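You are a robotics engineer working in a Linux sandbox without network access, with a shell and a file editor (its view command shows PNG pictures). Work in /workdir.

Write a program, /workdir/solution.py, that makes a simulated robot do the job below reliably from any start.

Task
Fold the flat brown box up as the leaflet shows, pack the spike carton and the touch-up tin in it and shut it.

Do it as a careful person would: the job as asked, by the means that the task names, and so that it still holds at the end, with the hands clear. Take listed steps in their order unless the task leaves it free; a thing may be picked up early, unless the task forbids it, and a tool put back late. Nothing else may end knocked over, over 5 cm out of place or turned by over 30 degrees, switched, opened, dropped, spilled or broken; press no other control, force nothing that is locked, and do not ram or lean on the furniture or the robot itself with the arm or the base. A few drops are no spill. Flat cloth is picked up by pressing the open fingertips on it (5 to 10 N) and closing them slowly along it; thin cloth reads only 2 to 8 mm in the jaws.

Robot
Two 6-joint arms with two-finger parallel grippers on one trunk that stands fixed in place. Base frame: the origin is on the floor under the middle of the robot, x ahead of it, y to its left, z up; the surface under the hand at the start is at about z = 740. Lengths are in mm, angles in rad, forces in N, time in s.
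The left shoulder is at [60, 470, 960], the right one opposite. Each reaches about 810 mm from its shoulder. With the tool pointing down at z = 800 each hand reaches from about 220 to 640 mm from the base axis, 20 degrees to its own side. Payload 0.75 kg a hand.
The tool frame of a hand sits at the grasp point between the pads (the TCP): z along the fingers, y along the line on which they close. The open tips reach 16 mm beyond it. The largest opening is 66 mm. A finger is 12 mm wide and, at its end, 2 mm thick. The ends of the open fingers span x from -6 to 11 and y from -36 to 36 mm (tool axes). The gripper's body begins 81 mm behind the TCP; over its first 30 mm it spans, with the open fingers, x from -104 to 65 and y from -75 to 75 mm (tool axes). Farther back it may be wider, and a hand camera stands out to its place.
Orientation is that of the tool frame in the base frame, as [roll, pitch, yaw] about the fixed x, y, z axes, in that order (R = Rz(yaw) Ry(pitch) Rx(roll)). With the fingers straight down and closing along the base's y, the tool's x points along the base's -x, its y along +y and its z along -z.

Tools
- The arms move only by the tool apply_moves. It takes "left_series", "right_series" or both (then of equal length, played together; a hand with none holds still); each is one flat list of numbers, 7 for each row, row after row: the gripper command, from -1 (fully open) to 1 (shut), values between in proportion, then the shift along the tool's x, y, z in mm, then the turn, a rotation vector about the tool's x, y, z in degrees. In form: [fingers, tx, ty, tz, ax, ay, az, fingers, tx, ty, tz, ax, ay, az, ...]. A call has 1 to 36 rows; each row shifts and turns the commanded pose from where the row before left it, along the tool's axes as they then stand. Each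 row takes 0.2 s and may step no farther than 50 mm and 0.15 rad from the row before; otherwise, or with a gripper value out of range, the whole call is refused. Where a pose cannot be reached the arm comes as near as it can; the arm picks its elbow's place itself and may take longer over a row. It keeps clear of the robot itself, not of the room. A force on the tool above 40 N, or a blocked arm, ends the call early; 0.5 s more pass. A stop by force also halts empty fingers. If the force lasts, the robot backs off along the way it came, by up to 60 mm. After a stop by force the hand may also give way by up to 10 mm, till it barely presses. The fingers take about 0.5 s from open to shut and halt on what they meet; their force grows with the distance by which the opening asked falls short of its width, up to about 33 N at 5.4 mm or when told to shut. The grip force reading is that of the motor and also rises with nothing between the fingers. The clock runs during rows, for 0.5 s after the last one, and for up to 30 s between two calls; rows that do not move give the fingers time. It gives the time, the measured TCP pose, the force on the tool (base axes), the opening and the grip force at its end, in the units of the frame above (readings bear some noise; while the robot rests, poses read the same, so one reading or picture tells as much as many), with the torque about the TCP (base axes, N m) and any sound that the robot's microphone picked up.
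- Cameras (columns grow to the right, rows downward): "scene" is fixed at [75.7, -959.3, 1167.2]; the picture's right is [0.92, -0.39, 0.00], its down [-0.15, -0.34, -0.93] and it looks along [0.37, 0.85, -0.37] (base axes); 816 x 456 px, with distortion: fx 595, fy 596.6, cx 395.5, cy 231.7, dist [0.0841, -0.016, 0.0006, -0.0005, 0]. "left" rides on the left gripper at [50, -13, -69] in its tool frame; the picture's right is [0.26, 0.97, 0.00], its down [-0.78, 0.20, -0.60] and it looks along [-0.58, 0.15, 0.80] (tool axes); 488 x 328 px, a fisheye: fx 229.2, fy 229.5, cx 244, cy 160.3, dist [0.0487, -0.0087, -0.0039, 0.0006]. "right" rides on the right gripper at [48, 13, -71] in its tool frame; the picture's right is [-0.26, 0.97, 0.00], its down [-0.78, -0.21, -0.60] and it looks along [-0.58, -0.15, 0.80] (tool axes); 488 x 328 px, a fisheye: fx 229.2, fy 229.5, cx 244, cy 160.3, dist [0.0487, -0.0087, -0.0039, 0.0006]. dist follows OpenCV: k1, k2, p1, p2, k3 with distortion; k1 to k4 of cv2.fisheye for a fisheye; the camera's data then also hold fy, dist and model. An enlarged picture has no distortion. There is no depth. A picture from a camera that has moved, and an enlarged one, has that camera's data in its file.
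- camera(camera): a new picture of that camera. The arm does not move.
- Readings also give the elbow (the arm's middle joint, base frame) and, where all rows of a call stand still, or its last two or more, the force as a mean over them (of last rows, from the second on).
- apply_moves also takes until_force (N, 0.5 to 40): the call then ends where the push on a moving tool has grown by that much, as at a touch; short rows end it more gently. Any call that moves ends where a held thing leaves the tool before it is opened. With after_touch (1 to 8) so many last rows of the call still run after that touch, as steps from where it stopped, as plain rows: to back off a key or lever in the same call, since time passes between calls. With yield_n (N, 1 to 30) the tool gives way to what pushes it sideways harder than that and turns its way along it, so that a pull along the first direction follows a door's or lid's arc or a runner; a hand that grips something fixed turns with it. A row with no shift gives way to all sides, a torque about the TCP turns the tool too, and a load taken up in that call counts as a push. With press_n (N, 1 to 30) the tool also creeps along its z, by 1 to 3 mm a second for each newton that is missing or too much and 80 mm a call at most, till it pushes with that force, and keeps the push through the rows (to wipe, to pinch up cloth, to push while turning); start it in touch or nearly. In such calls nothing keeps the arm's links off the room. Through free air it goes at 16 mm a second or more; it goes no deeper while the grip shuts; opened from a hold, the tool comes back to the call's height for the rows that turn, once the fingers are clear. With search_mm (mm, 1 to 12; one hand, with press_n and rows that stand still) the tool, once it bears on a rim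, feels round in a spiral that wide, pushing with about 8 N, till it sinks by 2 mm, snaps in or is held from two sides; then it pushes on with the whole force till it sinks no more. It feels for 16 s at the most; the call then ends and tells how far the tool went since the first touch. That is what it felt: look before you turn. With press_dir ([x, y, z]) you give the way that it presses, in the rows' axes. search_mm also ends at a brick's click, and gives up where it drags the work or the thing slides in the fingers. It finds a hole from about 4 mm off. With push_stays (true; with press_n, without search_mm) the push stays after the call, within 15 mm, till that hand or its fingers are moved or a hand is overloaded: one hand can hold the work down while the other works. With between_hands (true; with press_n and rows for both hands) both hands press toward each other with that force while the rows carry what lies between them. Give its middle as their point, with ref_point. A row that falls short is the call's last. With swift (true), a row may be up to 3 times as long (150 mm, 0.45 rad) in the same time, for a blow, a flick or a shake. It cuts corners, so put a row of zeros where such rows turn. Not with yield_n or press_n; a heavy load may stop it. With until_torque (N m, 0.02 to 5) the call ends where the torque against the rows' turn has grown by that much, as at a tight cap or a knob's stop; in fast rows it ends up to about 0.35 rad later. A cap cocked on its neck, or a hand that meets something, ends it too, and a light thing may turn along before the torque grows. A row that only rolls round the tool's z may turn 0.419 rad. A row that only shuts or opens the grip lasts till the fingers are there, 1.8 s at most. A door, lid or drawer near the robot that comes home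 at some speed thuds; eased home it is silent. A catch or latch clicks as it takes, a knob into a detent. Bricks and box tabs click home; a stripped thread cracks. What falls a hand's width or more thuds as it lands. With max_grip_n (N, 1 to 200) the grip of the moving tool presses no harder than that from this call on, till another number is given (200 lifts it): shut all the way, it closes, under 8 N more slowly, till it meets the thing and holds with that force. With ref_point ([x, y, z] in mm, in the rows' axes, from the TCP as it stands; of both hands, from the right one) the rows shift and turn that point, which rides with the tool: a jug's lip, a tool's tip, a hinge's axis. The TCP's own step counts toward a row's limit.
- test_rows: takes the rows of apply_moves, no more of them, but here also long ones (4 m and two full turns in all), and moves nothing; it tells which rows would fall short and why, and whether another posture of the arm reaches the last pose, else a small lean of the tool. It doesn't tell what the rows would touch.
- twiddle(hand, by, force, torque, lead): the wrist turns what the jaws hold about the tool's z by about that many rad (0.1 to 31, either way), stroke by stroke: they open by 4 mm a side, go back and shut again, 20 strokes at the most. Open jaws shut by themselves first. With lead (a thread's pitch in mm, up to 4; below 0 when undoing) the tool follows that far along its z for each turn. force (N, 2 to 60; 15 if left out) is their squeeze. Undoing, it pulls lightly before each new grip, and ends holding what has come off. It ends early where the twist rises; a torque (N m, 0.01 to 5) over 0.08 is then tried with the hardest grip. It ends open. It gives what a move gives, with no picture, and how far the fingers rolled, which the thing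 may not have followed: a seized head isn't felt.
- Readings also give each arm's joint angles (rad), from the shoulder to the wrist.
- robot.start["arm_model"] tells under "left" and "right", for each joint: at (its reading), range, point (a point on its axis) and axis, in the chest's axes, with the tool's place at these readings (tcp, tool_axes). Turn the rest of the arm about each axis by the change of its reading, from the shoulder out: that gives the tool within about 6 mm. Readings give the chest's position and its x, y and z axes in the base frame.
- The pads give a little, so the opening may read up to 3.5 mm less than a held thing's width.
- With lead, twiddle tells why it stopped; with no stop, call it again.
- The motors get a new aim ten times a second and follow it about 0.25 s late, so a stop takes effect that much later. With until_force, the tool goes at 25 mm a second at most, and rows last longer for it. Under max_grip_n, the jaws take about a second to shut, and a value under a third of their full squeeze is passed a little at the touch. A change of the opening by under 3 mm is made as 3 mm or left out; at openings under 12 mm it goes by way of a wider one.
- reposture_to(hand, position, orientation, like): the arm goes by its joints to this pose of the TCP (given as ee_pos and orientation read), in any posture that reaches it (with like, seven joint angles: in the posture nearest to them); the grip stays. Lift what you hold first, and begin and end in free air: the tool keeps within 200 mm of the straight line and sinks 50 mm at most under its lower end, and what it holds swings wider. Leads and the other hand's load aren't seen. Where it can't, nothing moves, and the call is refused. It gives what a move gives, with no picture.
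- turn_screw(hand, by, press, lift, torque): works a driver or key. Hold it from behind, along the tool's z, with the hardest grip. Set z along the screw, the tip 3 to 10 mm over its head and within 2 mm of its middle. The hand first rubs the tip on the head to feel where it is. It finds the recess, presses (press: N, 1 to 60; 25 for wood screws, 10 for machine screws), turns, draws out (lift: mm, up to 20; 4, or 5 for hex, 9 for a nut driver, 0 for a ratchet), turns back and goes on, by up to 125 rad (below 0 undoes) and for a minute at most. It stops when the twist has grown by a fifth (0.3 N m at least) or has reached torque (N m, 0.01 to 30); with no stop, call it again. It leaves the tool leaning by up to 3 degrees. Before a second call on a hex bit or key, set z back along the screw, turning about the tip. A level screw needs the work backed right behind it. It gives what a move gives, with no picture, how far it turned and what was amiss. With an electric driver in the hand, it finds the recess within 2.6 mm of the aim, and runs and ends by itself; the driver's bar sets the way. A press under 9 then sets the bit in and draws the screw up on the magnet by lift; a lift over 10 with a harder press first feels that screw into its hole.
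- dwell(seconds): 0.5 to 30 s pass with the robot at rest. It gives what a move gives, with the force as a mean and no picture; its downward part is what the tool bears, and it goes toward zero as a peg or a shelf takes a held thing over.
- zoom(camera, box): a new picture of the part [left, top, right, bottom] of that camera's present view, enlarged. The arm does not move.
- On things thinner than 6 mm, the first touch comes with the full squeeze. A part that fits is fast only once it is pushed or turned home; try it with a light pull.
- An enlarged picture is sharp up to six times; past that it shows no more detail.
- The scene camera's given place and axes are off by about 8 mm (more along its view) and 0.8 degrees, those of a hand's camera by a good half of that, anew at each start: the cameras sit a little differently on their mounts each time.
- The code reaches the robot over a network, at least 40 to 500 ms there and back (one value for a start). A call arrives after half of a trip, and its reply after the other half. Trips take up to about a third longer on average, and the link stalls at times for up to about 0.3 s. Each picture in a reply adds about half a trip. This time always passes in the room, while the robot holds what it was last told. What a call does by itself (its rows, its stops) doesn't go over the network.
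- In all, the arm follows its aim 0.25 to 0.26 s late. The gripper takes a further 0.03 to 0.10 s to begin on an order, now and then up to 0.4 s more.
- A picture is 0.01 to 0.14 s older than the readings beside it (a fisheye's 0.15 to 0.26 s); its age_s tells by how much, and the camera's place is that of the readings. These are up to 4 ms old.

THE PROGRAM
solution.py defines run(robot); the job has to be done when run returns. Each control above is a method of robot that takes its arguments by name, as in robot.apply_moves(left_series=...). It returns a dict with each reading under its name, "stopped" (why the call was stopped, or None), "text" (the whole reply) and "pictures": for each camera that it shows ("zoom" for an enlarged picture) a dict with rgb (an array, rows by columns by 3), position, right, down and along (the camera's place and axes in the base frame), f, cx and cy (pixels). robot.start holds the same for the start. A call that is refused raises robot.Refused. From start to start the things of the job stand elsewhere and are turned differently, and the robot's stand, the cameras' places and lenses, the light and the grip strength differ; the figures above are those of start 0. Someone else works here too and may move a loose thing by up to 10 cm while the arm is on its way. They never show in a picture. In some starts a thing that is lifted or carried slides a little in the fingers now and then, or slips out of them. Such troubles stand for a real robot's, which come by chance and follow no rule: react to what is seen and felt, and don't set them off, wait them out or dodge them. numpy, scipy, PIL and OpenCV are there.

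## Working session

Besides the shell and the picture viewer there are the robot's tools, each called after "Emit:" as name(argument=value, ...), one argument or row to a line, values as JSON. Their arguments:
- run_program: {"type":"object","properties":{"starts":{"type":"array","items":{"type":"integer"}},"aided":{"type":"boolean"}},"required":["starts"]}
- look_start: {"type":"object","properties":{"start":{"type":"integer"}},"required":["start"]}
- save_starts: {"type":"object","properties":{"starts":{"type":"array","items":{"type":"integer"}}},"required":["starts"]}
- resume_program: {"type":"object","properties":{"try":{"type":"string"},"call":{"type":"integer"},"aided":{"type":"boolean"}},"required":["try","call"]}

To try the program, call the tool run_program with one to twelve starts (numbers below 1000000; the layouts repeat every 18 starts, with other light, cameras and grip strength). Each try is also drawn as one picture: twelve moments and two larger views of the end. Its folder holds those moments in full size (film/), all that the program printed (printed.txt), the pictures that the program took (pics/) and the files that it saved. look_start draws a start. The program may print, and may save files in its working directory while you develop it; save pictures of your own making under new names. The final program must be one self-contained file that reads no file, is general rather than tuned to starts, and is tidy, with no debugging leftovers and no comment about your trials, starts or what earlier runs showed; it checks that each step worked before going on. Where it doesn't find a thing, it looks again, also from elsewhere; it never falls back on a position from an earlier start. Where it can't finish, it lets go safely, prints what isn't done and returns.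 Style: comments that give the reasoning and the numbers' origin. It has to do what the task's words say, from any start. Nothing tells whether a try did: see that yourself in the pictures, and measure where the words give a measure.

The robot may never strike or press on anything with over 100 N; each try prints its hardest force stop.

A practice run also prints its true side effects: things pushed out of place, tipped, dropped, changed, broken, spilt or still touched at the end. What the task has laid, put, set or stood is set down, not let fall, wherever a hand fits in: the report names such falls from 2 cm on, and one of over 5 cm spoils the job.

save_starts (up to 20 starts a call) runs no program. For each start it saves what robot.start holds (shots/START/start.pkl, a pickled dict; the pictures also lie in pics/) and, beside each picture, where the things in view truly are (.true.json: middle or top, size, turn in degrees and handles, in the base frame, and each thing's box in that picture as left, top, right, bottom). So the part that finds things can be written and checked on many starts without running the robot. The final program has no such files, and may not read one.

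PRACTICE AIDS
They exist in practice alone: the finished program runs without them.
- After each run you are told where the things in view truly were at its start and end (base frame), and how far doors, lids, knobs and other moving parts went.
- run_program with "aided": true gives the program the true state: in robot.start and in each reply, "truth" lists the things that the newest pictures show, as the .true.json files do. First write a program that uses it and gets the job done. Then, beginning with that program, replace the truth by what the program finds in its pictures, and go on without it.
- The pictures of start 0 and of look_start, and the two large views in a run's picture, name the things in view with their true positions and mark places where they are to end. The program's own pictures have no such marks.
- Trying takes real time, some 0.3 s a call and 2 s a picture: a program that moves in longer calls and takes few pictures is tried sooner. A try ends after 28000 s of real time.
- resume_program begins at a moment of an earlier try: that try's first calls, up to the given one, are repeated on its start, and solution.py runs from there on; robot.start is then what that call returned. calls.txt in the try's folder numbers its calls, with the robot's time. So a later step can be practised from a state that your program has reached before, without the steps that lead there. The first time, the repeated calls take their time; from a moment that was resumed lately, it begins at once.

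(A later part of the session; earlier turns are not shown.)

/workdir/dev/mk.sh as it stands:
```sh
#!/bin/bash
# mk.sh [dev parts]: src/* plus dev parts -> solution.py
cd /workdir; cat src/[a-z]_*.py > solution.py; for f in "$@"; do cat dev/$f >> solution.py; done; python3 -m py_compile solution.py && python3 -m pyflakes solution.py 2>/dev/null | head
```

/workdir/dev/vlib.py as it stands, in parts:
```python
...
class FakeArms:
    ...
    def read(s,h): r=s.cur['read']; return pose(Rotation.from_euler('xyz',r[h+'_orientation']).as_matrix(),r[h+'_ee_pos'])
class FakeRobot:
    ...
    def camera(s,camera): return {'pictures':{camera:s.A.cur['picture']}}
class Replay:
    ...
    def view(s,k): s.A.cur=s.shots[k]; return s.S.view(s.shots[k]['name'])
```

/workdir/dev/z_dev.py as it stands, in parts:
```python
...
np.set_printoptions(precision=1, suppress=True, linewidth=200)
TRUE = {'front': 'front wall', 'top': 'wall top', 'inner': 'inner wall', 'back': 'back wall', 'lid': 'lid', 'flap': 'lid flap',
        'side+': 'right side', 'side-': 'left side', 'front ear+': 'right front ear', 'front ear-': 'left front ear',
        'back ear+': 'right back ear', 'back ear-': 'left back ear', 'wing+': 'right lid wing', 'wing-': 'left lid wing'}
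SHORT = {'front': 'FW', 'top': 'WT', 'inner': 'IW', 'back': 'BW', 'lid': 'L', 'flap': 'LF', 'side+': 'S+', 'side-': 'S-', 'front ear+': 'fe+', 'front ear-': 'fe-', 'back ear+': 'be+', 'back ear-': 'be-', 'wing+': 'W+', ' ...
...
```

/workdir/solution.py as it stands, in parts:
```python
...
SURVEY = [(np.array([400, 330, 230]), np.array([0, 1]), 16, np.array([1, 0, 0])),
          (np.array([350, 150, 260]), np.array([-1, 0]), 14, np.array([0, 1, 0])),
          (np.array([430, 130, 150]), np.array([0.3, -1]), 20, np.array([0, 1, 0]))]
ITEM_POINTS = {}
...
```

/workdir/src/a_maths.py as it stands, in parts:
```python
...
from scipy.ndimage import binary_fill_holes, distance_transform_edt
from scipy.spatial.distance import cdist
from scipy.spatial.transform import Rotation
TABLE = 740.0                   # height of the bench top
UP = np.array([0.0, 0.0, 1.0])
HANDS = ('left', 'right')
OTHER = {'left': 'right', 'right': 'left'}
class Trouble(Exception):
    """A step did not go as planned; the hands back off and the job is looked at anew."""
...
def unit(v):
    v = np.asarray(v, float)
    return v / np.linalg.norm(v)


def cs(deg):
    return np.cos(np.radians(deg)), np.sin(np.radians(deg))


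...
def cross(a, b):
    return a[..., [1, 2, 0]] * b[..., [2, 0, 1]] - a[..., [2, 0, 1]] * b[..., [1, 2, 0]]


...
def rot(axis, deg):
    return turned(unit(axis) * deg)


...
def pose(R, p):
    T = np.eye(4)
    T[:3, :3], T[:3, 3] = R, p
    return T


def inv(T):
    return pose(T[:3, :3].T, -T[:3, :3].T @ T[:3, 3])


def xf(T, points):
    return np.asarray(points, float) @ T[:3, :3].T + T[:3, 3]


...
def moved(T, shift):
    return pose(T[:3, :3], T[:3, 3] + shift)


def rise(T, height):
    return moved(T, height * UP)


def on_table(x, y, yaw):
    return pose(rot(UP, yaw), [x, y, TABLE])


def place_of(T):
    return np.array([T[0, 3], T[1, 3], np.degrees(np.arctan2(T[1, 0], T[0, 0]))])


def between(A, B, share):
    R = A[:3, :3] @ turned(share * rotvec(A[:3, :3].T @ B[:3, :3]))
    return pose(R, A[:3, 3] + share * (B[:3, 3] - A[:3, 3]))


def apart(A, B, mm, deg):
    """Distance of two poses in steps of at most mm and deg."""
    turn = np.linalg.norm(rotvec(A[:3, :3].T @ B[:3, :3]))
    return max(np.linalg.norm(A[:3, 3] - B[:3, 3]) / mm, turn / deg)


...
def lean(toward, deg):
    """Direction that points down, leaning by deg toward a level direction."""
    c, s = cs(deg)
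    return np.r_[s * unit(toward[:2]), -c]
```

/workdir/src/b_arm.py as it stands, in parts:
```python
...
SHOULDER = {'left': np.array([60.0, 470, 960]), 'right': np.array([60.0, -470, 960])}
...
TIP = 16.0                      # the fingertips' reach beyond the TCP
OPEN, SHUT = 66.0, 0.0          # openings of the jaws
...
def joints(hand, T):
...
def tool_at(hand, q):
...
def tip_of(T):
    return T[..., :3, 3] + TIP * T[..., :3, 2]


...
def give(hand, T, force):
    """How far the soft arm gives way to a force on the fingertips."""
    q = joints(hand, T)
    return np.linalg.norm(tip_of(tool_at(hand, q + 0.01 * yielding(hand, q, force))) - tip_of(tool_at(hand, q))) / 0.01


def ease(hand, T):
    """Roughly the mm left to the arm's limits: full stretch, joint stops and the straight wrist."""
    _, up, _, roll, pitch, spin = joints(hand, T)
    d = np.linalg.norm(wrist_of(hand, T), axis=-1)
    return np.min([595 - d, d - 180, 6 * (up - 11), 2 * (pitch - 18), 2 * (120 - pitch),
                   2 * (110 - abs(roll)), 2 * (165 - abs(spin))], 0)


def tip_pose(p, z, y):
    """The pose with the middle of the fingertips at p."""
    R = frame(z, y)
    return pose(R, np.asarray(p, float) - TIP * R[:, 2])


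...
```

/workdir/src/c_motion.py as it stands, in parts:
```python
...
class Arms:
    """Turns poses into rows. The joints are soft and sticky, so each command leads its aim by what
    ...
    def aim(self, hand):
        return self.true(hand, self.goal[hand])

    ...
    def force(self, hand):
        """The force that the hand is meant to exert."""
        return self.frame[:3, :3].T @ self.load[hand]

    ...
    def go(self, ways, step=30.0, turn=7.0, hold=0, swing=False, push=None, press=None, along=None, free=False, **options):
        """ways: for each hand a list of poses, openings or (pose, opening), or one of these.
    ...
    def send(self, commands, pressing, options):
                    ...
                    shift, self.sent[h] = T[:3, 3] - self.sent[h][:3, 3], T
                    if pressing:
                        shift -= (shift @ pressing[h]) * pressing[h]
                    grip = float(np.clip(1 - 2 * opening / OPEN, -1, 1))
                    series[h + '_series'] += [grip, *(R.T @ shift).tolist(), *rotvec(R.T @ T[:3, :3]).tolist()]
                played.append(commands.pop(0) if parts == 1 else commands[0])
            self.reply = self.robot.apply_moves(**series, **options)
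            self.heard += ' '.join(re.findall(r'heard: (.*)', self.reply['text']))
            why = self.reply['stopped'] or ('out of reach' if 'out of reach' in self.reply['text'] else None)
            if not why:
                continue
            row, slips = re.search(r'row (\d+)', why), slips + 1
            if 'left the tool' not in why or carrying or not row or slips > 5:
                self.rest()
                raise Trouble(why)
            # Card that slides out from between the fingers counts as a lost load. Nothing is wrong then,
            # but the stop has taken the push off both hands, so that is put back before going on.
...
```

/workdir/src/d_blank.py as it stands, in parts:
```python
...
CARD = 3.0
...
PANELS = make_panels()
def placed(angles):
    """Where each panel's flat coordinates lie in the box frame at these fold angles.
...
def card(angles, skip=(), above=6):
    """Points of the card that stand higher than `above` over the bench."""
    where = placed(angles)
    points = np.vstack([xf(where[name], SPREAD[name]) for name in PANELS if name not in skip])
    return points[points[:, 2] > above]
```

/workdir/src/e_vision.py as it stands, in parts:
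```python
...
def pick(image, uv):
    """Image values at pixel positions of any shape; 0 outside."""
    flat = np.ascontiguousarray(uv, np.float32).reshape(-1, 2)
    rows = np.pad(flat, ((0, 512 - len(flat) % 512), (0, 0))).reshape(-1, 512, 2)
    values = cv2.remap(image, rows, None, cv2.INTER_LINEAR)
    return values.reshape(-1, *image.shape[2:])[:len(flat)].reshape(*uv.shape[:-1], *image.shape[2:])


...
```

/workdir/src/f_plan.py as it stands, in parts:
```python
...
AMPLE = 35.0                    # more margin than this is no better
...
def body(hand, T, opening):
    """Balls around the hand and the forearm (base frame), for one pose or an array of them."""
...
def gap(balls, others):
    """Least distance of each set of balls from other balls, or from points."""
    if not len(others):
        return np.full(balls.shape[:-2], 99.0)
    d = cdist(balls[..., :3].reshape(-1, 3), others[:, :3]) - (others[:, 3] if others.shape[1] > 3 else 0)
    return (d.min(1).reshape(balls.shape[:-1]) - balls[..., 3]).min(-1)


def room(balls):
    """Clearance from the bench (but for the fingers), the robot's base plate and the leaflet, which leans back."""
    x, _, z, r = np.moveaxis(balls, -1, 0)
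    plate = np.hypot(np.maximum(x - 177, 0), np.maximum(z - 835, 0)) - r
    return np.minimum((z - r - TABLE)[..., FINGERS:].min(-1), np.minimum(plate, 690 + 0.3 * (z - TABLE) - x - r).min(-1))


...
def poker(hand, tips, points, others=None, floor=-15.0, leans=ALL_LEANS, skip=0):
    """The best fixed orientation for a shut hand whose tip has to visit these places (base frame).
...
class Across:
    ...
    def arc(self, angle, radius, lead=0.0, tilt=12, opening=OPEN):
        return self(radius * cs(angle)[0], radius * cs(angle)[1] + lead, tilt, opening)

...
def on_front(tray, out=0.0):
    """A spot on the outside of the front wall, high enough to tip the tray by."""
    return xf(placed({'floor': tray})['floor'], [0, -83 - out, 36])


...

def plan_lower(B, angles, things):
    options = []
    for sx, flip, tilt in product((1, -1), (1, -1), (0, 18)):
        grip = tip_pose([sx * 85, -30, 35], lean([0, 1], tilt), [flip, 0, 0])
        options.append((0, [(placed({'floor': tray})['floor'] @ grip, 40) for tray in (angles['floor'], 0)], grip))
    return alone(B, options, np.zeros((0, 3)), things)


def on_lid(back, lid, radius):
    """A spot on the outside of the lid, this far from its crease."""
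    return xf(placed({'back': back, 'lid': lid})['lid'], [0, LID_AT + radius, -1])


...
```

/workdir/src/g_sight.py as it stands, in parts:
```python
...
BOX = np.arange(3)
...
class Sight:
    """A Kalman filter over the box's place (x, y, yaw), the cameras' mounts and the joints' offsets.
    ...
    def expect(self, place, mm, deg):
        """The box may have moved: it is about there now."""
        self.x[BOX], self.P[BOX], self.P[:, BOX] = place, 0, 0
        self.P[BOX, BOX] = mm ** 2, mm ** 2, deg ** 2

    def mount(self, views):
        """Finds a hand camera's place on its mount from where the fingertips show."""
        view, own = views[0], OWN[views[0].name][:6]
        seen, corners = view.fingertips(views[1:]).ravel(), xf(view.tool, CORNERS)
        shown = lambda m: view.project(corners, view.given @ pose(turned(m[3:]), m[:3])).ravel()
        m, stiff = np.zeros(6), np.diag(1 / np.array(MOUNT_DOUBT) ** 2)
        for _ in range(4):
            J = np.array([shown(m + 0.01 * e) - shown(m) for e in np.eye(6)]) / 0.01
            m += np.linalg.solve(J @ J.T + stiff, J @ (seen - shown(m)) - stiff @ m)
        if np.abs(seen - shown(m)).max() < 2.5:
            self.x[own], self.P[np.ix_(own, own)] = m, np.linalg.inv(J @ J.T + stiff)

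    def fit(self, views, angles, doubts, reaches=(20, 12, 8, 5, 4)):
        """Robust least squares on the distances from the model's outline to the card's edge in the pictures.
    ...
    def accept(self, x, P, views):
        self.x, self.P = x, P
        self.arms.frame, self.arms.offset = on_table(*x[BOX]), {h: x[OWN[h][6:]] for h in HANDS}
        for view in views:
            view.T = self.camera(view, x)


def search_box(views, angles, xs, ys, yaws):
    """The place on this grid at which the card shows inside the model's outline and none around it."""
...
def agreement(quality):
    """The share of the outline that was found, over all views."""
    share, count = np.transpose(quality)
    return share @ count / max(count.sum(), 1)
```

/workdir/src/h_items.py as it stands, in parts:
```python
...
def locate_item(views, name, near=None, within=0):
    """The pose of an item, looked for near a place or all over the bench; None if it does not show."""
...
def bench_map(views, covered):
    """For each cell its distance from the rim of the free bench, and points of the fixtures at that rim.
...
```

View /tmp/m.png

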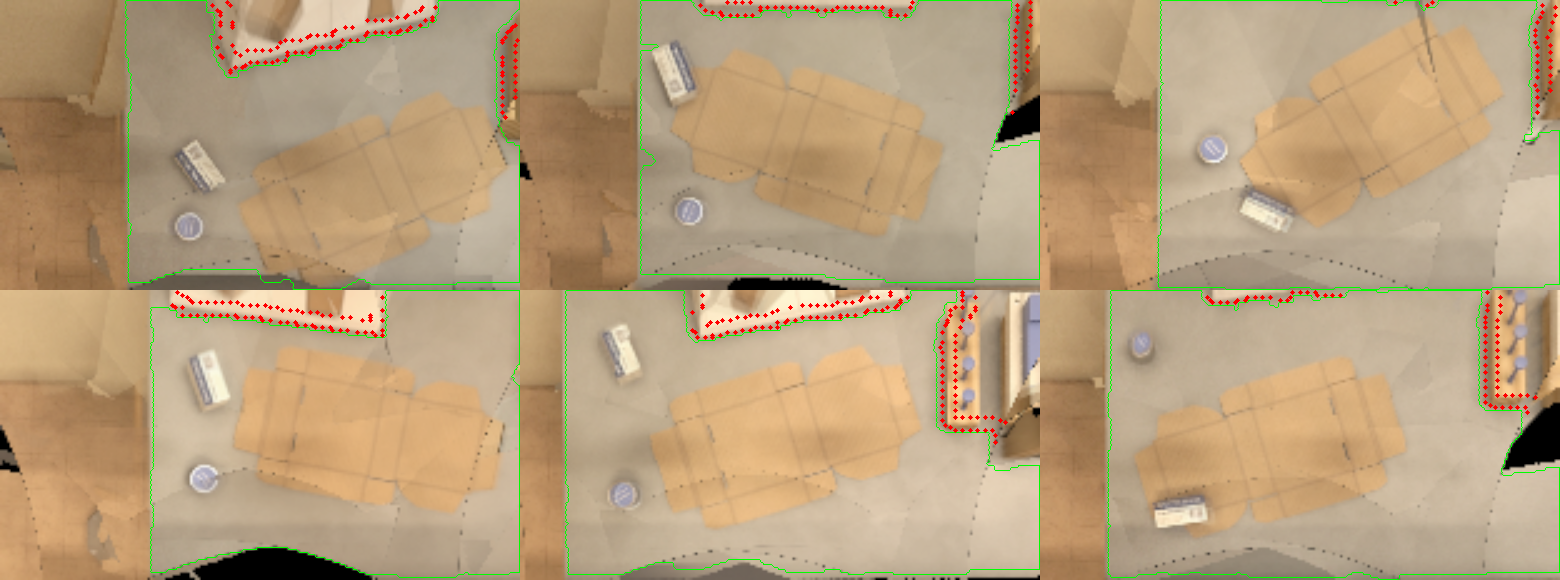

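```bash
cd /workdir; cat > src/i_plan2.py <<'E'

# ---------------------------------------------------------------- moving the box and the items

# Where the box's floor should lie for each kind of work (x, y, yaw), found by searching the margins
# above. The first two hold whichever way the lid points; the others are mirrored if it points left.
STATIONS = {'near side': (415, -50, 14), 'far side': (357, -105, 4), 'ears': (372, 2, 0), 'lid': (398, 120, 0), 'shut': (400, 15, 0)}
SIDES_UP = {'side+': 90, 'side-': 90}
TRAY = {**SIDES_UP, **dict.fromkeys(('front', 'top', 'inner', 'front ear+', 'front ear-', 'back ear+', 'back ear-'), 90)}
SHAPES = {'near side': {}, 'far side': {}, 'ears': SIDES_UP, 'lid': TRAY, 'shut': TRAY}
MIDDLE = pose(np.eye(3), [0, 70, 0])


def station(name, B):
    x, y, yaw = STATIONS[name]
    if B[1, 1] < 0:
        return on_table(x, y, 180 + yaw)
    return on_table(x, y, yaw) if 'side' in name else on_table(x, -y, -yaw)


def gliding(A, B, share):
    """The box on its way from A to B, turning about the middle of the blank."""
    return between(A @ MIDDLE, B @ MIDDLE, share) @ inv(MIDDLE)


def plan_slide(B, angles, things, to):
    """For each hand a spot on the flat-lying card to press on, and the hand's orientation (base frame).

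    Two hands steer the blank; one can only drag it, which is the last resort."""
    ys = [170, 230] + ([140, 270] if angles['floor'] > 10 else [-30, 20, 110] + [-110] * (angles['front'] < 5))
    pairs = [(u, v) for u in ys for v in ys if (125 if angles['floor'] > 10 else 190) < v - u < 290]
    hands = HANDS if B[1, 1] < 0 else HANDS[::-1]
    places = [gliding(B, to, share) for share in (0, 0.5, 1)]
    points = [np.vstack([xf(P, card(angles)), things]) for P in places]
    best = -15.0, None
    for choice in [dict(zip(hands, each)) for each in pairs] + [{h: y} for h in HANDS for y in ys]:
        m, balls, found = AMPLE if len(choice) == 2 else -2, None, {}
        for hand, y in choice.items():
            tips = [xf(P, [0, y, CARD]) for P in places]
            k, R = poker(hand, tips, points, balls, best[0]) if m > best[0] else (m, None)
            if R is None:
                break
            m, balls, found[hand] = min(m, k), [body(hand, pose(R, tip - TIP * R[:, 2]), SHUT) for tip in tips], (y, R)
        else:
            best = max(best, (m, found), key=lambda entry: entry[0])
    return best


def plan_carry(name, start, targets, points):
    """Hand, grip (the tool in the item's frame) and the item's poses on the way to one of the targets.

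    The item stays level, and as low as the things under its way allow, in case it slips."""
    grips, costs = [], []
    for tilt, side, flip in product((0, -12, 12, -22, 22, -32, 32), (0, -7, 7) if name == CARTON else (0,), (1, -1)):
        z = rot([1, 0, 0], side) @ lean([1, 0], tilt)
        grips.append(tip_pose([7 * z[0], 0, 5 + abs(side) / 2], z, [0, flip, 0]))
        costs.append(abs(tilt) / 8 + 1.5 * abs(side))
    ways, efforts, share = [], [], np.r_[0, np.linspace(0, 1, 11), 1]
    for target, bow in product(targets, (0, -0.2, 0.2, -0.4, 0.4)):
        line = target[:3, 3] - start[:3, 3]
        path = start[:3, 3] + np.outer(share, line) + np.outer(bow * np.sin(np.pi * share), cross(UP, line))
        under = cdist(path[:, :2], points[:, :2]) < (68 if name == CARTON else 52)
        height = np.where(under, points[:, 2], TABLE + CARD).max(1) + 11
        path[1:-1, 2] = np.max([height[:-2], height[1:-1], height[2:]], 0)
        yaws = [(place_of(start)[2], place_of(target)[2])] if name == CARTON else product(range(0, 180, 30), range(0, 360, 30))
        for first, last in yaws:
            for turn in (last - first) % 360, (last - first) % 360 - 360:
                if abs(turn) <= (250 if name == CARTON else 120):
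                    c, s = cs(first + share * turn)
                    way = np.tile(np.eye(4), (len(share), 1, 1))
                    way[:, 0, 0], way[:, 0, 1], way[:, 1, 0], way[:, 1, 1], way[:, :3, 3] = c, -s, s, c, path
                    ways.append(way)
                    efforts.append(abs(turn) / 60 + 3 * abs(bow) + (path[:, 2].mean() - TABLE) / 15)
    best, tools = (-15.0, None), np.array(ways)[:, None] @ np.array(grips)[:, None]
    cost = np.add.outer(efforts, costs)
    for hand in HANDS:
        bound = np.minimum(ease(hand, tools).min(-1), 25) - cost
        for k in np.argsort(-bound, None)[:150]:
            i, j = np.unravel_index(k, bound.shape)
            if bound[i, j] > best[0] and np.abs(np.diff(joints(hand, tools[i, j])[5])).max() < 150:
                balls = body(hand, tools[i, j], OPEN)
                m = min(bound[i, j], min(room(balls).min(), gap(balls, points).min() + 15) - cost[i, j])
                best = max(best, (m, (hand, grips[j], ways[i])), key=lambda entry: entry[0])
    return best


def distance_map(points):
    """For each cell of the bench its distance from the nearest of these points."""
    cells = np.stack(np.meshgrid(BENCH_X, BENCH_Y, indexing='ij'), -1)
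    return np.float32(KDTree(points[:, :2]).query(cells)[0])


def parking_places(name, start, slack):
    """Poses at which the item lies where `slack` is largest and that a hand reaches, the best first."""
    cells = np.stack(np.meshgrid(BENCH_X, BENCH_Y, indexing='ij'), -1)
    far = np.linalg.norm(cells - SHOULDER['left' if start[1, 3] > -60 else 'right'][:2], axis=-1)
    cost = np.maximum(far - 570, 0) / 8 + np.linalg.norm(cells - start[:2, 3], axis=-1) / 80
    u, v = np.meshgrid(*[np.arange(-55, 56, 5)] * 2, indexing='ij')
    found = []
    for yaw in range(0, 180, 30) if name == CARTON else [0]:
        c, s = cs(yaw)
        shape = (abs(c * u + s * v) <= 48) & (abs(c * v - s * u) <= 26) if name == CARTON else np.hypot(u, v) <= 28
        score = np.minimum(cv2.erode(slack, np.uint8(shape)), 10) - cost
        for _ in range(2 if name == CARTON else 4):
            best = np.unravel_index(score.argmax(), score.shape)
            found.append((score[best], on_table(*cells[best], yaw)))
            score[np.linalg.norm(cells - cells[best], axis=-1) < 40] = -999
    return sorted(found, key=lambda entry: -entry[0])
E
sed -i 's/^from scipy.spatial.distance import cdist$/from scipy.spatial import KDTree\nfrom scipy.spatial.distance import cdist/' src/a_maths.py
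git mv 2>/dev/null; rm src/i_hands.py
cat > src/j_worker.py <<'E'

# ---------------------------------------------------------------- looking and getting about

NO_FORCE = np.zeros(3)


class Worker:
    """What all steps share: the state of the box, looking, moving between places, holding the card down."""

    def __init__(self, robot):
        self.arms = Arms(robot)
        self.sight = Sight(robot, self.arms)
        self.go, self.aim, self.tip = self.arms.go, self.arms.aim, self.arms.tip
        self.angles = dict.fromkeys(PANELS, 0.0)
        self.items, self.fixtures, self.bench = {}, np.zeros((0, 3)), None

    @property
    def B(self):
        return self.arms.frame

    def note(self, *words):
        pass

    def things(self, but=None):
        """Points of all that stands on the bench beside the box."""
        return np.vstack([self.fixtures] + [xf(T, ITEM_POINTS[name]) for name, T in self.items.items() if name != but])

    def obstacles(self, but=None):
        return np.vstack([xf(self.B, card(self.angles)), self.things(but)])

    # ---- looking

    def survey(self, places):
        """Both hands look from high above the bench, and so does the scene camera."""
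        views = []
        for tip, toward, tilt, closing in places:
            flips = {h: np.array([1, 1 if h == 'left' else -1, 1]) for h in HANDS}
            self.go({h: (inv(self.B) @ tip_pose(tip * f + TABLE * UP, lean(toward * f[:2], tilt), closing * f[[1, 0, 2]]), OPEN)
                     for h, f in flips.items()}, swing=True, step=40, hold=1)
            views += [self.sight.view(h) for h in HANDS]
        return views + [self.sight.view('scene')]

    def find(self, views):
        """Searches the whole bench for the box. End for end it looks much alike, so both ways are fitted."""
        coarse = search_box(views[:4] + views[-1:], self.angles, np.arange(260, 620, 25), np.arange(-350, 251, 25), np.arange(0, 360, 12))
        best = 0.0, None
        for guess in coarse, place_of(on_table(*coarse) @ MIDDLE @ on_table(0, 0, 180) @ inv(MIDDLE)):
            near = [value + np.arange(-3, 4) * step for value, step in zip(guess, (10, 10, 3))]
            self.sight.expect(search_box(views, self.angles, *near), 20, 5)
            x, P, _, quality = self.sight.fit(views, self.angles, {}, (34, 24, 16, 10, 6, 4))
            best = max(best, (agreement(quality), (x, P)), key=lambda entry: entry[0])
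        if best[0] < 0.6:
            raise Trouble('the box is not to be seen')
        self.sight.accept(*best[1], views)

    def read_angles(self, views, names):
        pass

    def look(self, cameras, changed=(), mm=1.0, deg=0.3):
        """Takes new pictures and brings the box's place and its angles up to date."""
        views = [self.sight.view(name) for name in cameras]
        self.sight.loosen(mm, deg)
        self.read_angles(views, changed)
        doubts = {name: 3.0 for name, angle in self.angles.items() if abs(angle) > 2}
        x, P, angles, quality = self.sight.fit(views, self.angles, doubts, (30, 20, 12, 8, 5, 4) if mm > 8 else (16, 10, 6, 4))
        self.note('look', cameras, quality, x, angles)
        if agreement(quality) < 0.5:
            raise Trouble('the box is not where it was')
        self.sight.accept(x, P, views)
        return views

    # ---- moving

    def aside(self, hand):
        """A place out of the other hand's way."""
        side = 1 if hand == 'left' else -1
        return inv(self.B) @ tip_pose([370, 330 * side, TABLE + 190], lean([1, 0], 5), [140 * side, 310, 0])

    def over(self, hand, T, points, within):
        """The pose T, lifted clear of what stands within that distance, and drawn in if that is out of reach."""
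        tip = tip_of(self.B @ T)
        top = points[np.linalg.norm(points[:, :2] - tip[:2], axis=1) < within, 2].max(initial=TABLE + 25)
        inward = self.B[:3, :3].T @ unit((SHOULDER[hand] - tip) * [1, 1, 0])
        tries = [moved(rise(T, max(0, top + 40 - tip[2])), k * inward) for k in range(0, 61, 10)]
        return max(tries, key=lambda P: min(ease(hand, self.B @ P), 4))

    def clearance(self, way, openings, points):
        """The least margin along a list of poses for both hands, which are passed by the joints."""
        worst = 99.0
        for a, b in zip(way, way[1:]):
            balls = {}
            for h in HANDS:
                ends = joints(h, self.B @ a[h]), joints(h, self.B @ b[h])
                balls[h] = body(h, np.array([tool_at(h, q) for q in np.linspace(*ends, 9)[1:]]), openings[h])
                if a[h] is not b[h]:
                    worst = min(worst, room(balls[h]).min(), gap(balls[h], points).min(), balls[h][:, 0, 2].min() - TABLE - 30)
            worst = min(worst, *(gap(left, right) - 5 for left, right in zip(*balls.values())))
        return worst

    def travel(self, goals):
        """Lifts the hands and swings them over their goals, which are (pose, opening)."""
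        points, here = self.obstacles(), {h: self.aim(h) for h in HANDS}
        openings = {h: goals[h][1] if h in goals else self.arms.opening[h] for h in HANDS}
        mix = lambda left, right: {'left': left['left'], 'right': right['right']}
        best = -999.0, None
        for within in 90, 250:
            a, b, c = ({h: self.over(h, where(h), points, within) if h in goals else here[h] for h in HANDS}
                       for where in (here.get, lambda h: goals[h][0], self.aside))
            for way in [a, b], [a, mix(b, a), b], [a, mix(a, b), b], [a, mix(c, a), mix(c, b), b], [a, mix(a, c), mix(b, c), b], [a, c, b]:
                if best[0] < 8:
                    best = max(best, (self.clearance(way, openings, points), way), key=lambda entry: entry[0])
        self.note('travel', best[0])
        first, *rest = best[1]
        if any(apart(first[h], here[h], 1, 1) > 1 for h in goals):
            self.go({h: first[h] for h in goals}, push=dict.fromkeys(goals, NO_FORCE), step=20)
        self.go({h: [(poses[h], openings[h]) for poses in rest] for h in goals}, swing=True, step=40, hold=1)

    def reach(self, goals, eye):
        """Travels, looks with that hand's camera to aim anew, and lowers the hands onto their goals."""
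        self.travel(goals)
        before = self.B
        self.look([eye])
        if apart(before, self.B, 14, 4) > 1:
            raise Trouble('the box has moved')
        self.go(goals, step=20, free=True)

    def hold(self, hand, force):
        """Comes down gently, then presses the card onto the bench."""
        self.go({hand: self.aim(hand)}, press=3, along=-UP, hold=6)
        self.go({hand: [self.aim(hand)] * 6}, press=force, along=-UP, hold=6)

    def release(self, hand):
        """Takes off the sideways push first and the weight slowly, or the fingertip would drag the card."""
        self.go({hand: [self.aim(hand)] * 2}, push={hand: self.arms.force(hand) * UP})
        self.go({hand: [rise(self.aim(hand), z) for z in (1, 2, 3, 4, 6, 8)]}, push={hand: NO_FORCE})
        self.go({hand: rise(self.aim(hand), 30)}, step=10, free=True)

    def trace(self, hand, keys, **options):
        """One call for each key pose, so that the card has time to give."""
        for key in keys:
            self.go({hand: key}, **options)
            self.note('.', hand)

    def inspect(self, hands, changed=(), mm=4.0, deg=1.5):
        """Lifts the hands off the work and looks at what came of it."""
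        points = self.obstacles()
        self.go({h: rise(self.over(h, self.aim(h), points, 90), 15) for h in hands}, push=dict.fromkeys(hands, NO_FORCE), step=20, hold=1)
        return self.look([*hands[:1], 'scene'], changed, mm, deg)

    # ---- moving the box and the items

    def slide(self, to):
        """Presses on the flat card with 8 N a hand, at which the fingertips just hold, and takes it along."""
        m, spots = plan_slide(self.B, self.angles, self.things(), to)
        if not spots:
            raise Trouble('the box is out of reach')
        self.note('slide', m, place_of(to), {h: y for h, (y, _) in spots.items()})
        B = self.B
        at = lambda h, P: inv(B) @ pose(spots[h][1], xf(P, [0, spots[h][0], CARD]) - TIP * spots[h][1][:, 2])
        self.reach({h: (rise(at(h, B), 12), SHUT) if h in spots else (self.aside(h), OPEN) for h in HANDS}, next(iter(spots)))
        self.go({h: self.aim(h) for h in spots}, press=3, hold=5)
        self.go({h: [self.aim(h)] * 3 for h in spots}, press=8, hold=4)
        off = {h: np.r_[(self.tip(h) - tip_of(at(h, B)))[:2], (self.aim(h) - at(h, B))[2, 3]] for h in spots}
        self.go({h: [moved(at(h, gliding(B, to, share)), off[h]) for share in (0.2, 0.4, 0.6, 0.8, 1)] for h in spots},
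                push={h: 3 * unit(tip_of(at(h, to)) - tip_of(at(h, B)) + 1e-6) for h in spots}, step=8, press=8)
        lag = {h: (tip_of(self.aim(h)) - self.tip(h)) * [1, 1, 0] for h in spots}
        if max(map(np.linalg.norm, lag.values())) > 4:
            self.go({h: moved(self.aim(h), lag[h]) for h in spots}, step=4, hold=2, press=8)
        here = {h: moved(self.aim(h), self.tip(h) - tip_of(self.aim(h))) for h in spots}
        self.go({h: [rise(here[h], z) for z in (2, 4, 8)] for h in spots}, push=dict.fromkeys(spots, NO_FORCE), step=14)
        self.go({h: rise(here[h], 40) for h in spots}, step=14, free=True)
        self.sight.suppose(self.B @ inv(B) @ to if len(spots) == 2 else moved(B, (to - B)[:3] @ [0, next(iter(spots.values()))[0], 0, 1]))
        self.inspect(list(spots), mm=15, deg=5)

    def see_item(self, name, hand, within):
        """Looks for an item near its last place with a hand's camera."""
        found = locate_item([self.sight.view(hand)], name, self.items[name][:3, 3], within)
        self.note('item', name, found)
        if found is None:
            raise Trouble(f'the {name} is not where it was')
        moved_by, self.items[name] = np.linalg.norm((found - self.items[name])[:2, 3]), found
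        return moved_by

    def carry(self, name, targets):
        """Takes an item to one of the targets (base frame) and sets it down."""
        width = ITEM_WIDTH[name]
        for _ in range(3):
            m, plan = plan_carry(name, self.items[name], targets, self.obstacles(name))
            if not plan:
                raise Trouble(f'the {name} is out of reach')
            hand, grip, way = plan
            self.note('carry', name, m, hand, place_of(way[-1]))
            self.travel({hand: (inv(self.B) @ rise(way[0] @ grip, 75), OPEN), OTHER[hand]: (self.aside(OTHER[hand]), OPEN)})
            before = self.items[name]
            if self.see_item(name, hand, 120) < 15 and (name == TIN or apart(before, self.items[name], 99, 8) < 1):
                break
        change = self.items[name] @ inv(before) if name == CARTON else pose(np.eye(3), (self.items[name] - before)[:3, 3])
        tools = [inv(self.B) @ T @ grip for T in [change @ way[0], change @ way[1], *way[2:]]]
        self.go({hand: rise(tools[0], 28)}, step=15, free=True)
        self.go({hand: rise(tools[0], self.lies_on_card(name) * CARD)}, step=8, free=True)
        self.go({hand: SHUT}, hold=2, max_grip_n=20)
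        self.note('grip', hand)
        if abs(self.arms.width(hand) - width + 1) > 4:
            raise Trouble(f'the {name} is not in the jaws')
        self.go({hand: tools[1:-1]}, step=20, carrying=True, free=True)
        self.items[name] = way[-1]
        self.go({hand: rise(tools[-1], 6)}, step=8, carrying=True, free=True)
        self.go({hand: self.aim(hand)}, press=2, along=-UP, hold=5, carrying=True)
        self.note('down', hand)
        self.go({hand: [min(width + 10, OPEN)] * 2}, push={hand: NO_FORCE}, max_grip_n=200)
        self.go({hand: rise(self.aim(hand), 80)}, step=12, hold=1)
        self.see_item(name, hand, 60)

    def lies_on_card(self, name):
        return cdist(xf(self.B, card(self.angles, above=-9))[:, :2], xf(self.items[name], ITEM_POINTS[name])[:, :2]).min() < 10

    def make_room(self, first):
        """Parks the items where they are out of the way of the box at this station and at all later ones."""
        names = list(STATIONS)[list(STATIONS).index(first):]
        stops = [self.B] + [station(name, self.B) for name in names]
        outlines = [card(SHAPES[name], above=-9)[::2] for name in names]
        passed = [xf(gliding(A, B, share), outline) for A, B, outline in zip(stops, stops[1:], outlines) for share in (0, 0.25, 0.5, 0.75)]
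        # At a station the fingers work up to 30 mm beyond the card's edge.
        slack = np.minimum(distance_map(np.vstack(passed)) - 15, distance_map(np.vstack(list(map(xf, stops[1:], outlines)))) - 32)
        for name in CARTON, TIN:
            cells = (xf(self.items[name], ITEM_POINTS[name])[:, [1, 0]] - [BENCH_Y[0], BENCH_X[0]]) / 5
            if pick(slack, cells).min() > -6:
                continue
            other = TIN if name == CARTON else CARTON
            space = np.min([slack, self.bench - 10, distance_map(xf(self.items[other], ITEM_POINTS[other])) - 25], 0)
            best = -99.0, None
            for score, place in parking_places(name, self.items[name], space)[:6]:
                targets = [place, place @ pose(rot(UP, 180), 0)] if name == CARTON else [place]
                if score > best[0]:
                    m = plan_carry(name, self.items[name], targets, self.obstacles(name))[0]
                    best = max(best, (score + min(m - 5, 0), targets), key=lambda entry: entry[0])
            self.note('park', name, best[0])
            self.carry(name, best[1])
E
python3 - <<'E'
s=open('/workdir/src/g_sight.py').read()
s=s.replace('''    def mount(self, views):''','''    def loosen(self, mm, deg):
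        """The box may have been pushed by this much."""
        self.P[BOX, BOX] += mm ** 2, mm ** 2, deg ** 2

    def suppose(self, B):
        """The box has been taken there."""
        self.x[BOX], self.arms.frame = place_of(B), on_table(*place_of(B))

    def mount(self, views):''')
open('/workdir/src/g_sight.py','w').write(s)
E
cat > src/k_job.py <<'E'

# ---------------------------------------------------------------- the job, step by step

class Job(Worker):
    """A crease keeps about 0.6 of the angle to which it is bent and held for 3 s, so all are bent too far."""

    def begin(self):
        views = self.survey(SURVEY)
        for h in HANDS:
            self.sight.mount([view for view in views if view.name == h])
        self.find(views)
        for name in CARTON, TIN:
            self.items[name] = locate_item(views, name)
        self.bench, self.fixtures = bench_map(views, np.vstack([xf(self.B, card({}, above=-9)), self.things()]))

    def ready(self, plan, where, need):
        """The plan for a step; unless it has that margin where the box lies, the box is moved to its station."""
        self.make_room(where)
        for tries in range(4):
            m, how = plan(self.B, self.angles, self.things())
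            to = station(where, self.B)
            if m >= need or apart(self.B, to, 8, 2.5) < 1 or tries == 3:
                break
            self.slide(to) if self.angles['back'] < 10 else self.lower(to)
        self.note('plan', m, how)
        if not how:
            raise Trouble('out of reach')
        return how

    def feel_bench(self, hand, at, out, tilt):
        """Sets the outer fingertip on the bench and takes the height from that."""
        self.go({hand: self.aim(hand)}, press=4, along=-UP, hold=12)
        at.level += self.tip(hand)[2] - tip_of(at(out, 0, tilt)[0])[2]
        self.note('level', at.level)

    def fold(self, name, where, force, presses, peak=135):
        """Folds a side, a wing or the flap up.

        No fingertip gets under flat card. Pushed hard at the edge it holds by friction, though, and lifts
        the panel far enough for the crease to keep a bend. Then it goes behind and sweeps the panel over."""
        hand, at, holder = self.ready(partial(plan_fold, name=name), where, 6)
        other, out, r = OTHER[hand], at.out, at.depth
        self.reach({hand: at(r + 12, 18), other: (rise(holder, 22), SHUT)}, hand)
        self.hold(other, 24)
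        if self.angles[name] < 10:
            self.feel_bench(hand, at, r, 12)
            self.go({hand: at(r - 1, 0)}, press=3, along=-UP, push={hand: -0.45 * force * out}, step=1.5, hold=2)
            at.level += self.tip(hand)[2] - tip_of(at(r, 0)[0])[2]
            self.note('edge', hand)
            self.go({hand: at(r - 3, 0), other: self.aim(other)}, step=0.5, hold=1,
                    push={hand: -force * out, other: self.arms.force(other) + 0.5 * force * out})
            self.note('push', hand)
            lift = ((2, 4), (5, 5), (8, 6), (11, 7), (14, 8), (17, 9), (20, 9), (24, 9), (28, 9), (33, 9), (39, 8), (46, 6))
            self.go({hand: [at.arc(angle, r - inward, 2) for angle, inward in lift]}, step=2.6, hold=3,
                    push={hand: -force * (cs(35)[0] * out + cs(35)[1] * UP) + 5 * UP})
            self.note('lifted', hand)
            self.go({hand: at.arc(50, r + 2, 4)}, push={hand: -2 * out}, step=2)
            self.go({hand: at(r + 14, 30)}, push={hand: NO_FORCE}, step=10, free=True)
        self.go({hand: at(r + 10, 5)}, step=10)
        self.note('set', hand)
        r -= 14
        self.go({hand: [at.arc(angle, r) for angle in range(15, 76, 10)]}, push={hand: -4 * out}, step=10)
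        # Past the upright the jaws close, so that the inner finger stays off the card.
        sweep = [at.arc(angle, r, 0, np.interp(angle, [75, 135], [12, 30]), np.interp(angle, [85, 125], [OPEN, 25]))
                 for angle in range(85, peak + 1, 10)]
        self.go({hand: sweep}, push={hand: -5 * unit(UP + out)}, step=10, hold=0 if presses else 18)
        self.note('over', hand)
        for newtons, rows in presses:
            self.go({hand: [self.aim(hand)] * 3}, press=newtons, along=-UP - 0.5 * out, hold=rows)
            self.note('pressed', hand)
        self.go({hand: sweep[:0:-1]}, push={hand: NO_FORCE}, step=5)
        self.go({hand: [at(26, r + 4), at(36, r + 4), at(36, 75)]}, step=10, free=True)
        self.release(other)
        self.inspect([hand, other], [name] + [ear + name[-1] for ear in ('front ear', 'back ear') if name.startswith('side')])

    def ear(self, name):
        """Pushing an ear would bend the side instead, so the jaws take it and turn it about its crease."""
        hand, grip, holder = self.ready(partial(plan_ear, name=name), 'ears', 6)
        other, start = OTHER[hand], float(np.clip(self.angles[name], -27, 90))
        self.reach({hand: (grip(start, 0), OPEN), other: (rise(holder, 22), SHUT)}, hand)
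        self.hold(other, 20)
        start = max(start, -6)
        self.go({hand: [(grip(max(start - 12, self.angles[name]), 0), 30), (grip(start, 0), SHUT)]}, hold=2)
        self.note('grip', hand)
        self.go({hand: [grip(angle, 3 * (angle > 60)) for angle in np.arange(141, start, -7)[::-1]]}, turn=8, hold=22)
        self.note('over', hand)
        self.go({hand: [grip(angle, 6) for angle in range(134, 83, -7)] + [26]}, turn=8, hold=2)
        self.release(other)
        self.inspect([hand, other], [name, 'side' + name[-1]])

    def front(self):
        """Raises the front wall and rolls the inner wall over the ears and down.

        Of two creases in a row, the one that breaks first takes all the bend. The wall top's has to be
        that one, or the inner wall comes down short of its slots."""
        hand, at, holder = self.ready(plan_front, 'ears', 6)
        other, out = OTHER[hand], at.out
        keys = lambda *each: [at(*key) for key in each]
        self.reach({hand: at(119, 18, 22), other: (rise(holder, 22), SHUT)}, hand)
        self.hold(other, 22)
        self.feel_bench(hand, at, 107, 22)
        self.go({hand: at(106, 0, 22)}, press=3, along=-UP, push={hand: -2 * out}, step=1.5, hold=2)
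        self.go({hand: self.aim(hand)}, press=5, along=-out, hold=4)
        self.note('push', hand)
        self.go({hand: rise(self.aim(hand), 68)}, press=5, along=-out, push={hand: 2 * UP}, step=2)
        self.note('lift', hand)
        self.go({hand: self.aim(hand)}, press=5, along=-out, hold=14)
        self.go({hand: keys((104, 50, 22), (120, 30, 22), (124, 6, 30))}, push={hand: NO_FORCE}, step=12)
        self.note('set', hand)
        self.trace(hand, keys((100, 6, 30), (84, 10, 30), (68, 19, 30), (50, 32, 28), (33, 52, 24, 60), (20, 72, 22, 50), (4, 80, 20, 45)),
                   push={hand: -3 * out}, step=6)
        self.trace(hand, keys((-6, 80, 20, 45), (-14, 77, 20, 45), (-22, 72, 20, 45)), push={hand: -7 * out - 3 * UP}, step=4)
        self.trace(hand, keys((-28, 64, 20, 45), (-30, 57, 20, 45)), push={hand: -2 * out - 8 * UP}, step=4, hold=6)
        self.trace(hand, keys((-20, 56, 20, 45), (-10, 56, 20, 45)), push={hand: 2 * out - 8 * UP}, step=4, hold=6)
        self.go({hand: keys((0, 75, 20, 45), (25, 95, 20, 45), (25, 115, 20, 45), (85, 105, 40, 50), (95, 60, 40, 50), (90, 37, 40, 50))},
                push={hand: NO_FORCE}, step=14)
        self.note('back', hand)
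        # One fingertip raises the front wall while the other rolls the inner wall down; then both pinch.
        self.trace(hand, [at(away, 37, 40, 50) for away in (50, 30, 18, 9)], push={hand: -3 * out - UP}, step=6)
        self.trace(hand, keys((7, 34, 30, 50), (6, 31, 20, 50)), push={hand: -2 * out - 4 * UP}, step=4, turn=4)
        self.trace(hand, keys((4, 26, 12, 42), (3, 18, 5, 36), (3, 8, 0, 32), (3, 6, 0, 24), (2, 6, 0, 16)),
                   push={hand: -out - 5 * UP}, step=3, turn=4)
        self.go({hand: SHUT}, push={hand: -2 * out}, hold=6)
        self.note('pinch', hand)
        self.go({hand: 40}, push={hand: NO_FORCE}, hold=3)
        self.release(other)
        self.inspect([hand, other], ['front', 'top', 'inner'])

    def lock(self):
        """Presses the wall top level with the flank of the shut fingers, so that the tabs click home."""
        hand, at = self.ready(plan_lock, 'ears' if self.angles['back'] < 10 else 'shut', 6)
        self.reach({hand: (at(-60, 72), SHUT), OTHER[hand]: (self.aside(OTHER[hand]), OPEN)}, hand)
        for newtons, rows in (3, 14), (8, 6), (14, 6), (19, 10):
            self.go({hand: [self.aim(hand)] * 3}, press=newtons, along=-UP, hold=rows)
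            self.note('press', hand)
        self.release(hand)
        self.inspect([hand], ['top', 'inner'])

    def tip_tray(self):
        """Bends the back wall's crease: the wall is held down and the tray is tipped up against it.

        The box then rests on its lid, so that wings and flap can be folded on the bench."""
        hand, R, holder = self.ready(plan_tip, 'lid', 99)
        other, forward = OTHER[hand], np.array([0.0, 1, 0])
        at = lambda tray, out: pose(R, on_front(tray, out) - TIP * R[:, 2])
        self.reach({hand: (at(0, 20), SHUT), other: (rise(holder, 22), SHUT)}, hand)
        self.hold(other, 18)
        self.go({hand: at(0, 3)}, step=5, free=True)
        self.go({hand: [self.aim(hand)] * 3}, press=5, along=forward, hold=4)
        trays = [0, 15, 30, 45, 60, 75, 90, 90, 75, 60, 45]
        for start, end in zip(trays, trays[1:]):
            # The push leads the wall's normal by 12 degrees, which keeps the fingertip from sliding off.
            c, s = cs((start + end) / 2 + 12)
            self.go({hand: moved(self.aim(hand), on_front(end) - on_front(start))}, press=6 if end >= start else 3, step=5,
                    along=c * forward - s * UP, push={hand: 1.5 * (end > start) * (s * forward + c * UP)}, hold=15 * (start == end))
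            self.note('tray', hand)
        self.go({hand: moved(self.aim(hand), 30 * (UP - forward))}, push={hand: NO_FORCE}, step=8)
        self.release(other)
        self.angles['floor'] = 36.0
        self.inspect([hand, other], ['floor', 'back'])

    def lower(self, to=None):
        """Takes the tray by a side wall, lays it down, which raises the lid, and moves the box if need be."""
        change = np.eye(4) if to is None else inv(self.B) @ to
        m, plan = plan_lower(self.B, self.angles, self.things(), change)
        if not plan:
            raise Trouble('the tray is out of reach')
        (hand, grip), tray = plan, self.angles['floor']
        at = lambda angle: placed({'floor': angle})['floor'] @ grip
        self.reach({hand: (at(tray) @ pose(np.eye(3), [0, 0, -35]), 50), OTHER[hand]: (self.aside(OTHER[hand]), OPEN)}, hand)
        self.go({hand: at(tray)}, step=10, free=True)
        self.go({hand: SHUT}, hold=3)
        self.note('grip', hand)
        self.trace(hand, [at(share * tray) for share in (0.67, 0.33, 0) if tray > 3], step=8, turn=4, free=True)
        if to is not None:
            self.go({hand: change @ at(0)}, step=8, turn=3, free=True)
            self.sight.suppose(self.B @ change)
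        self.go({hand: 40}, hold=3)
        self.angles.update(floor=0.0, back=self.angles['back'] + 0.9 * tray)
        self.inspect([hand], ['floor', 'back'], 10, 4)

    def pack(self, name):
        """The carton goes lengthwise to one side, the tin beside it, both well behind where the flap tucks in."""
        self.ready(partial(plan_pack, name=name, start=self.items[name], carton=self.items[CARTON]), 'shut', 3)
        self.carry(name, berths(self.B, name, self.items[CARTON]))

    def packed(self, name):
        x, y, _ = xf(inv(self.B) @ self.items[name], ITEM_POINTS[name]).T
        return abs(x).max() < 69 and y.min() > -50 and y.max() < 70

    def shut(self):
        """One hand brings the lid over from behind; the other keeps the box from sliding, then tucks the flap in."""
        rear, fork_at, bar = self.ready(plan_shut, 'shut', 8)
        hand = OTHER[rear]
        self.reach({rear: (fork_at(on_lid(self.angles['back'], 0, 135) + [0, 30, -20]), OPEN), hand: (bar(-107, 42, 45), SHUT)}, hand)
        self.go({hand: bar(-87, 42, 45)}, step=5, free=True)
        self.note('ready', hand, rear)
        closing = (45, 7, 135), (60, 8, 130), (74, 9, 120), (86, 11, 85), (90, 16, 65), (90, 28, 62), (90, 42, 60)
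        self.go({rear: [fork_at(on_lid(*key)) for key in closing]}, step=6, hold=3, free=True)
        self.note('close', rear)
        self.go({rear: [fork_at(on_lid(90, lid, 58)) for lid in (52, 64)]}, step=3, hold=8, free=True)
        self.note('close', rear)
        self.go({hand: bar(-102, 42, 45)}, step=3, free=True)
        self.go({hand: [bar(-127, 50, 45), bar(-114, 64, 20)]}, step=10, free=True)
        self.go({hand: bar(-112, 64, 20)}, free=True)
        self.note('up', hand, rear)
        for y in -92, -80, -72, -68:
            pushed = min(self.tip(rear)[1] + 33 * cs(38)[0] - 83, 8)
            self.go({hand: bar(y + pushed, 64, 20)}, step=3, hold=2, free=True)
            self.note('tuck', hand, rear)
        top, tuck = self.aim(rear), self.aim(hand)
        for down in 5, 10, 14, 17:
            self.go({hand: rise(tuck, -min(down, 8)), rear: rise(top, -down)}, step=2, hold=2, free=True)
            self.note('down', hand, rear)
        self.go({hand: [bar(-77, 66, 20), bar(-102, 80, 20), bar(-102, 110, 20), bar(-47, 110, 20)]}, step=8, free=True)
        self.go({hand: bar(-47, 80, 20)}, step=6)
        for newtons in 3, 6:
            self.go({hand: [self.aim(hand)] * 3}, press=newtons, along=-UP, hold=14)
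            self.note('press', hand)
        self.go({rear: moved(self.aim(rear), [0, 40, 50])}, push={rear: NO_FORCE}, step=8)
        self.release(hand)
        self.angles.update(back=90.0, lid=90.0, flap=90.0)
        self.inspect([hand, rear], ['back', 'lid'], 10, 4)

    def steps(self):
        """(what, whether it is done, how), in the leaflet's order."""
        a = self.angles
        near, far = ('-', '+') if self.B[1, 1] > 0 else ('+', '-')
        for tag, where in (near, 'near side'), (far, 'far side'):
            yield where, lambda: a['side' + tag] > 83, partial(self.fold, 'side' + tag, where, 15, ((12, 4), (18, 32)))
        for name in 'back ear' + near, 'back ear' + far, 'front ear' + near, 'front ear' + far:
            yield name, lambda: a[name] > 68, partial(self.ear, name)
        yield 'front wall', lambda: a['front'] > 75 and a['top'] + a['inner'] > 160, self.front
        yield 'tabs', lambda: 'click' in self.arms.heard, self.lock
        yield 'back wall', lambda: a['floor'] + a['back'] > 20, self.tip_tray
        for name in 'wing' + near, 'wing' + far:
            yield name, lambda: a[name] > 86, partial(self.fold, name, 'lid', 14, ((6, 4), (9, 16)))
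        yield 'flap', lambda: a['flap'] > 50, partial(self.fold, 'flap', 'lid', 14, (), 105)
        yield 'lid up', lambda: a['floor'] < 8, lambda: self.lower(station('shut', self.B))
        yield 'tabs again', lambda: a['top'] > 84, self.lock
        for name in CARTON, TIN:
            yield name, lambda: self.packed(name), partial(self.pack, name)
        yield 'lid shut', lambda: a['lid'] > 80, self.shut
E
python3 - <<'E'
s=open('/workdir/src/f_plan.py').read()
s=s.replace('''def plan_lower(B, angles, things):
    options = []''','''def plan_lower(B, angles, things, change):
    options = []''')
s=s.replace('''        options.append((0, [(placed({'floor': tray})['floor'] @ grip, 40) for tray in (angles['floor'], 0)], grip))''','''        poses = placed(angles)['floor'] @ grip, grip, change @ grip
        options.append((0, [(T, 40) for T in poses], grip))''')
open('/workdir/src/f_plan.py','w').write(s)
s=open('/workdir/src/i_plan2.py').read()
s=s.replace('''def distance_map(''','''def berths(B, name, carton):
    """Where an item may go in the box; the tin takes the side that the carton has left."""
    if name == CARTON:
        return [B @ pose(rot(UP, yaw), [x, 12, CARD]) for x in (-26, 26) for yaw in (-90, 90)]
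    return [B @ pose(np.eye(3), [-35 * np.sign((inv(B) @ carton)[0, 3]), 12, CARD])]


def plan_pack(B, angles, things, name, start, carton):
    things = things[cdist(things[:, :2], xf(start, ITEM_POINTS[name])[:, :2]).min(1) > 1]
    return plan_carry(name, start, berths(B, name, carton), np.vstack([xf(B, card(angles)), things]))


def distance_map(''')
open('/workdir/src/i_plan2.py','w').write(s)
E
```

```text
(no output)
```

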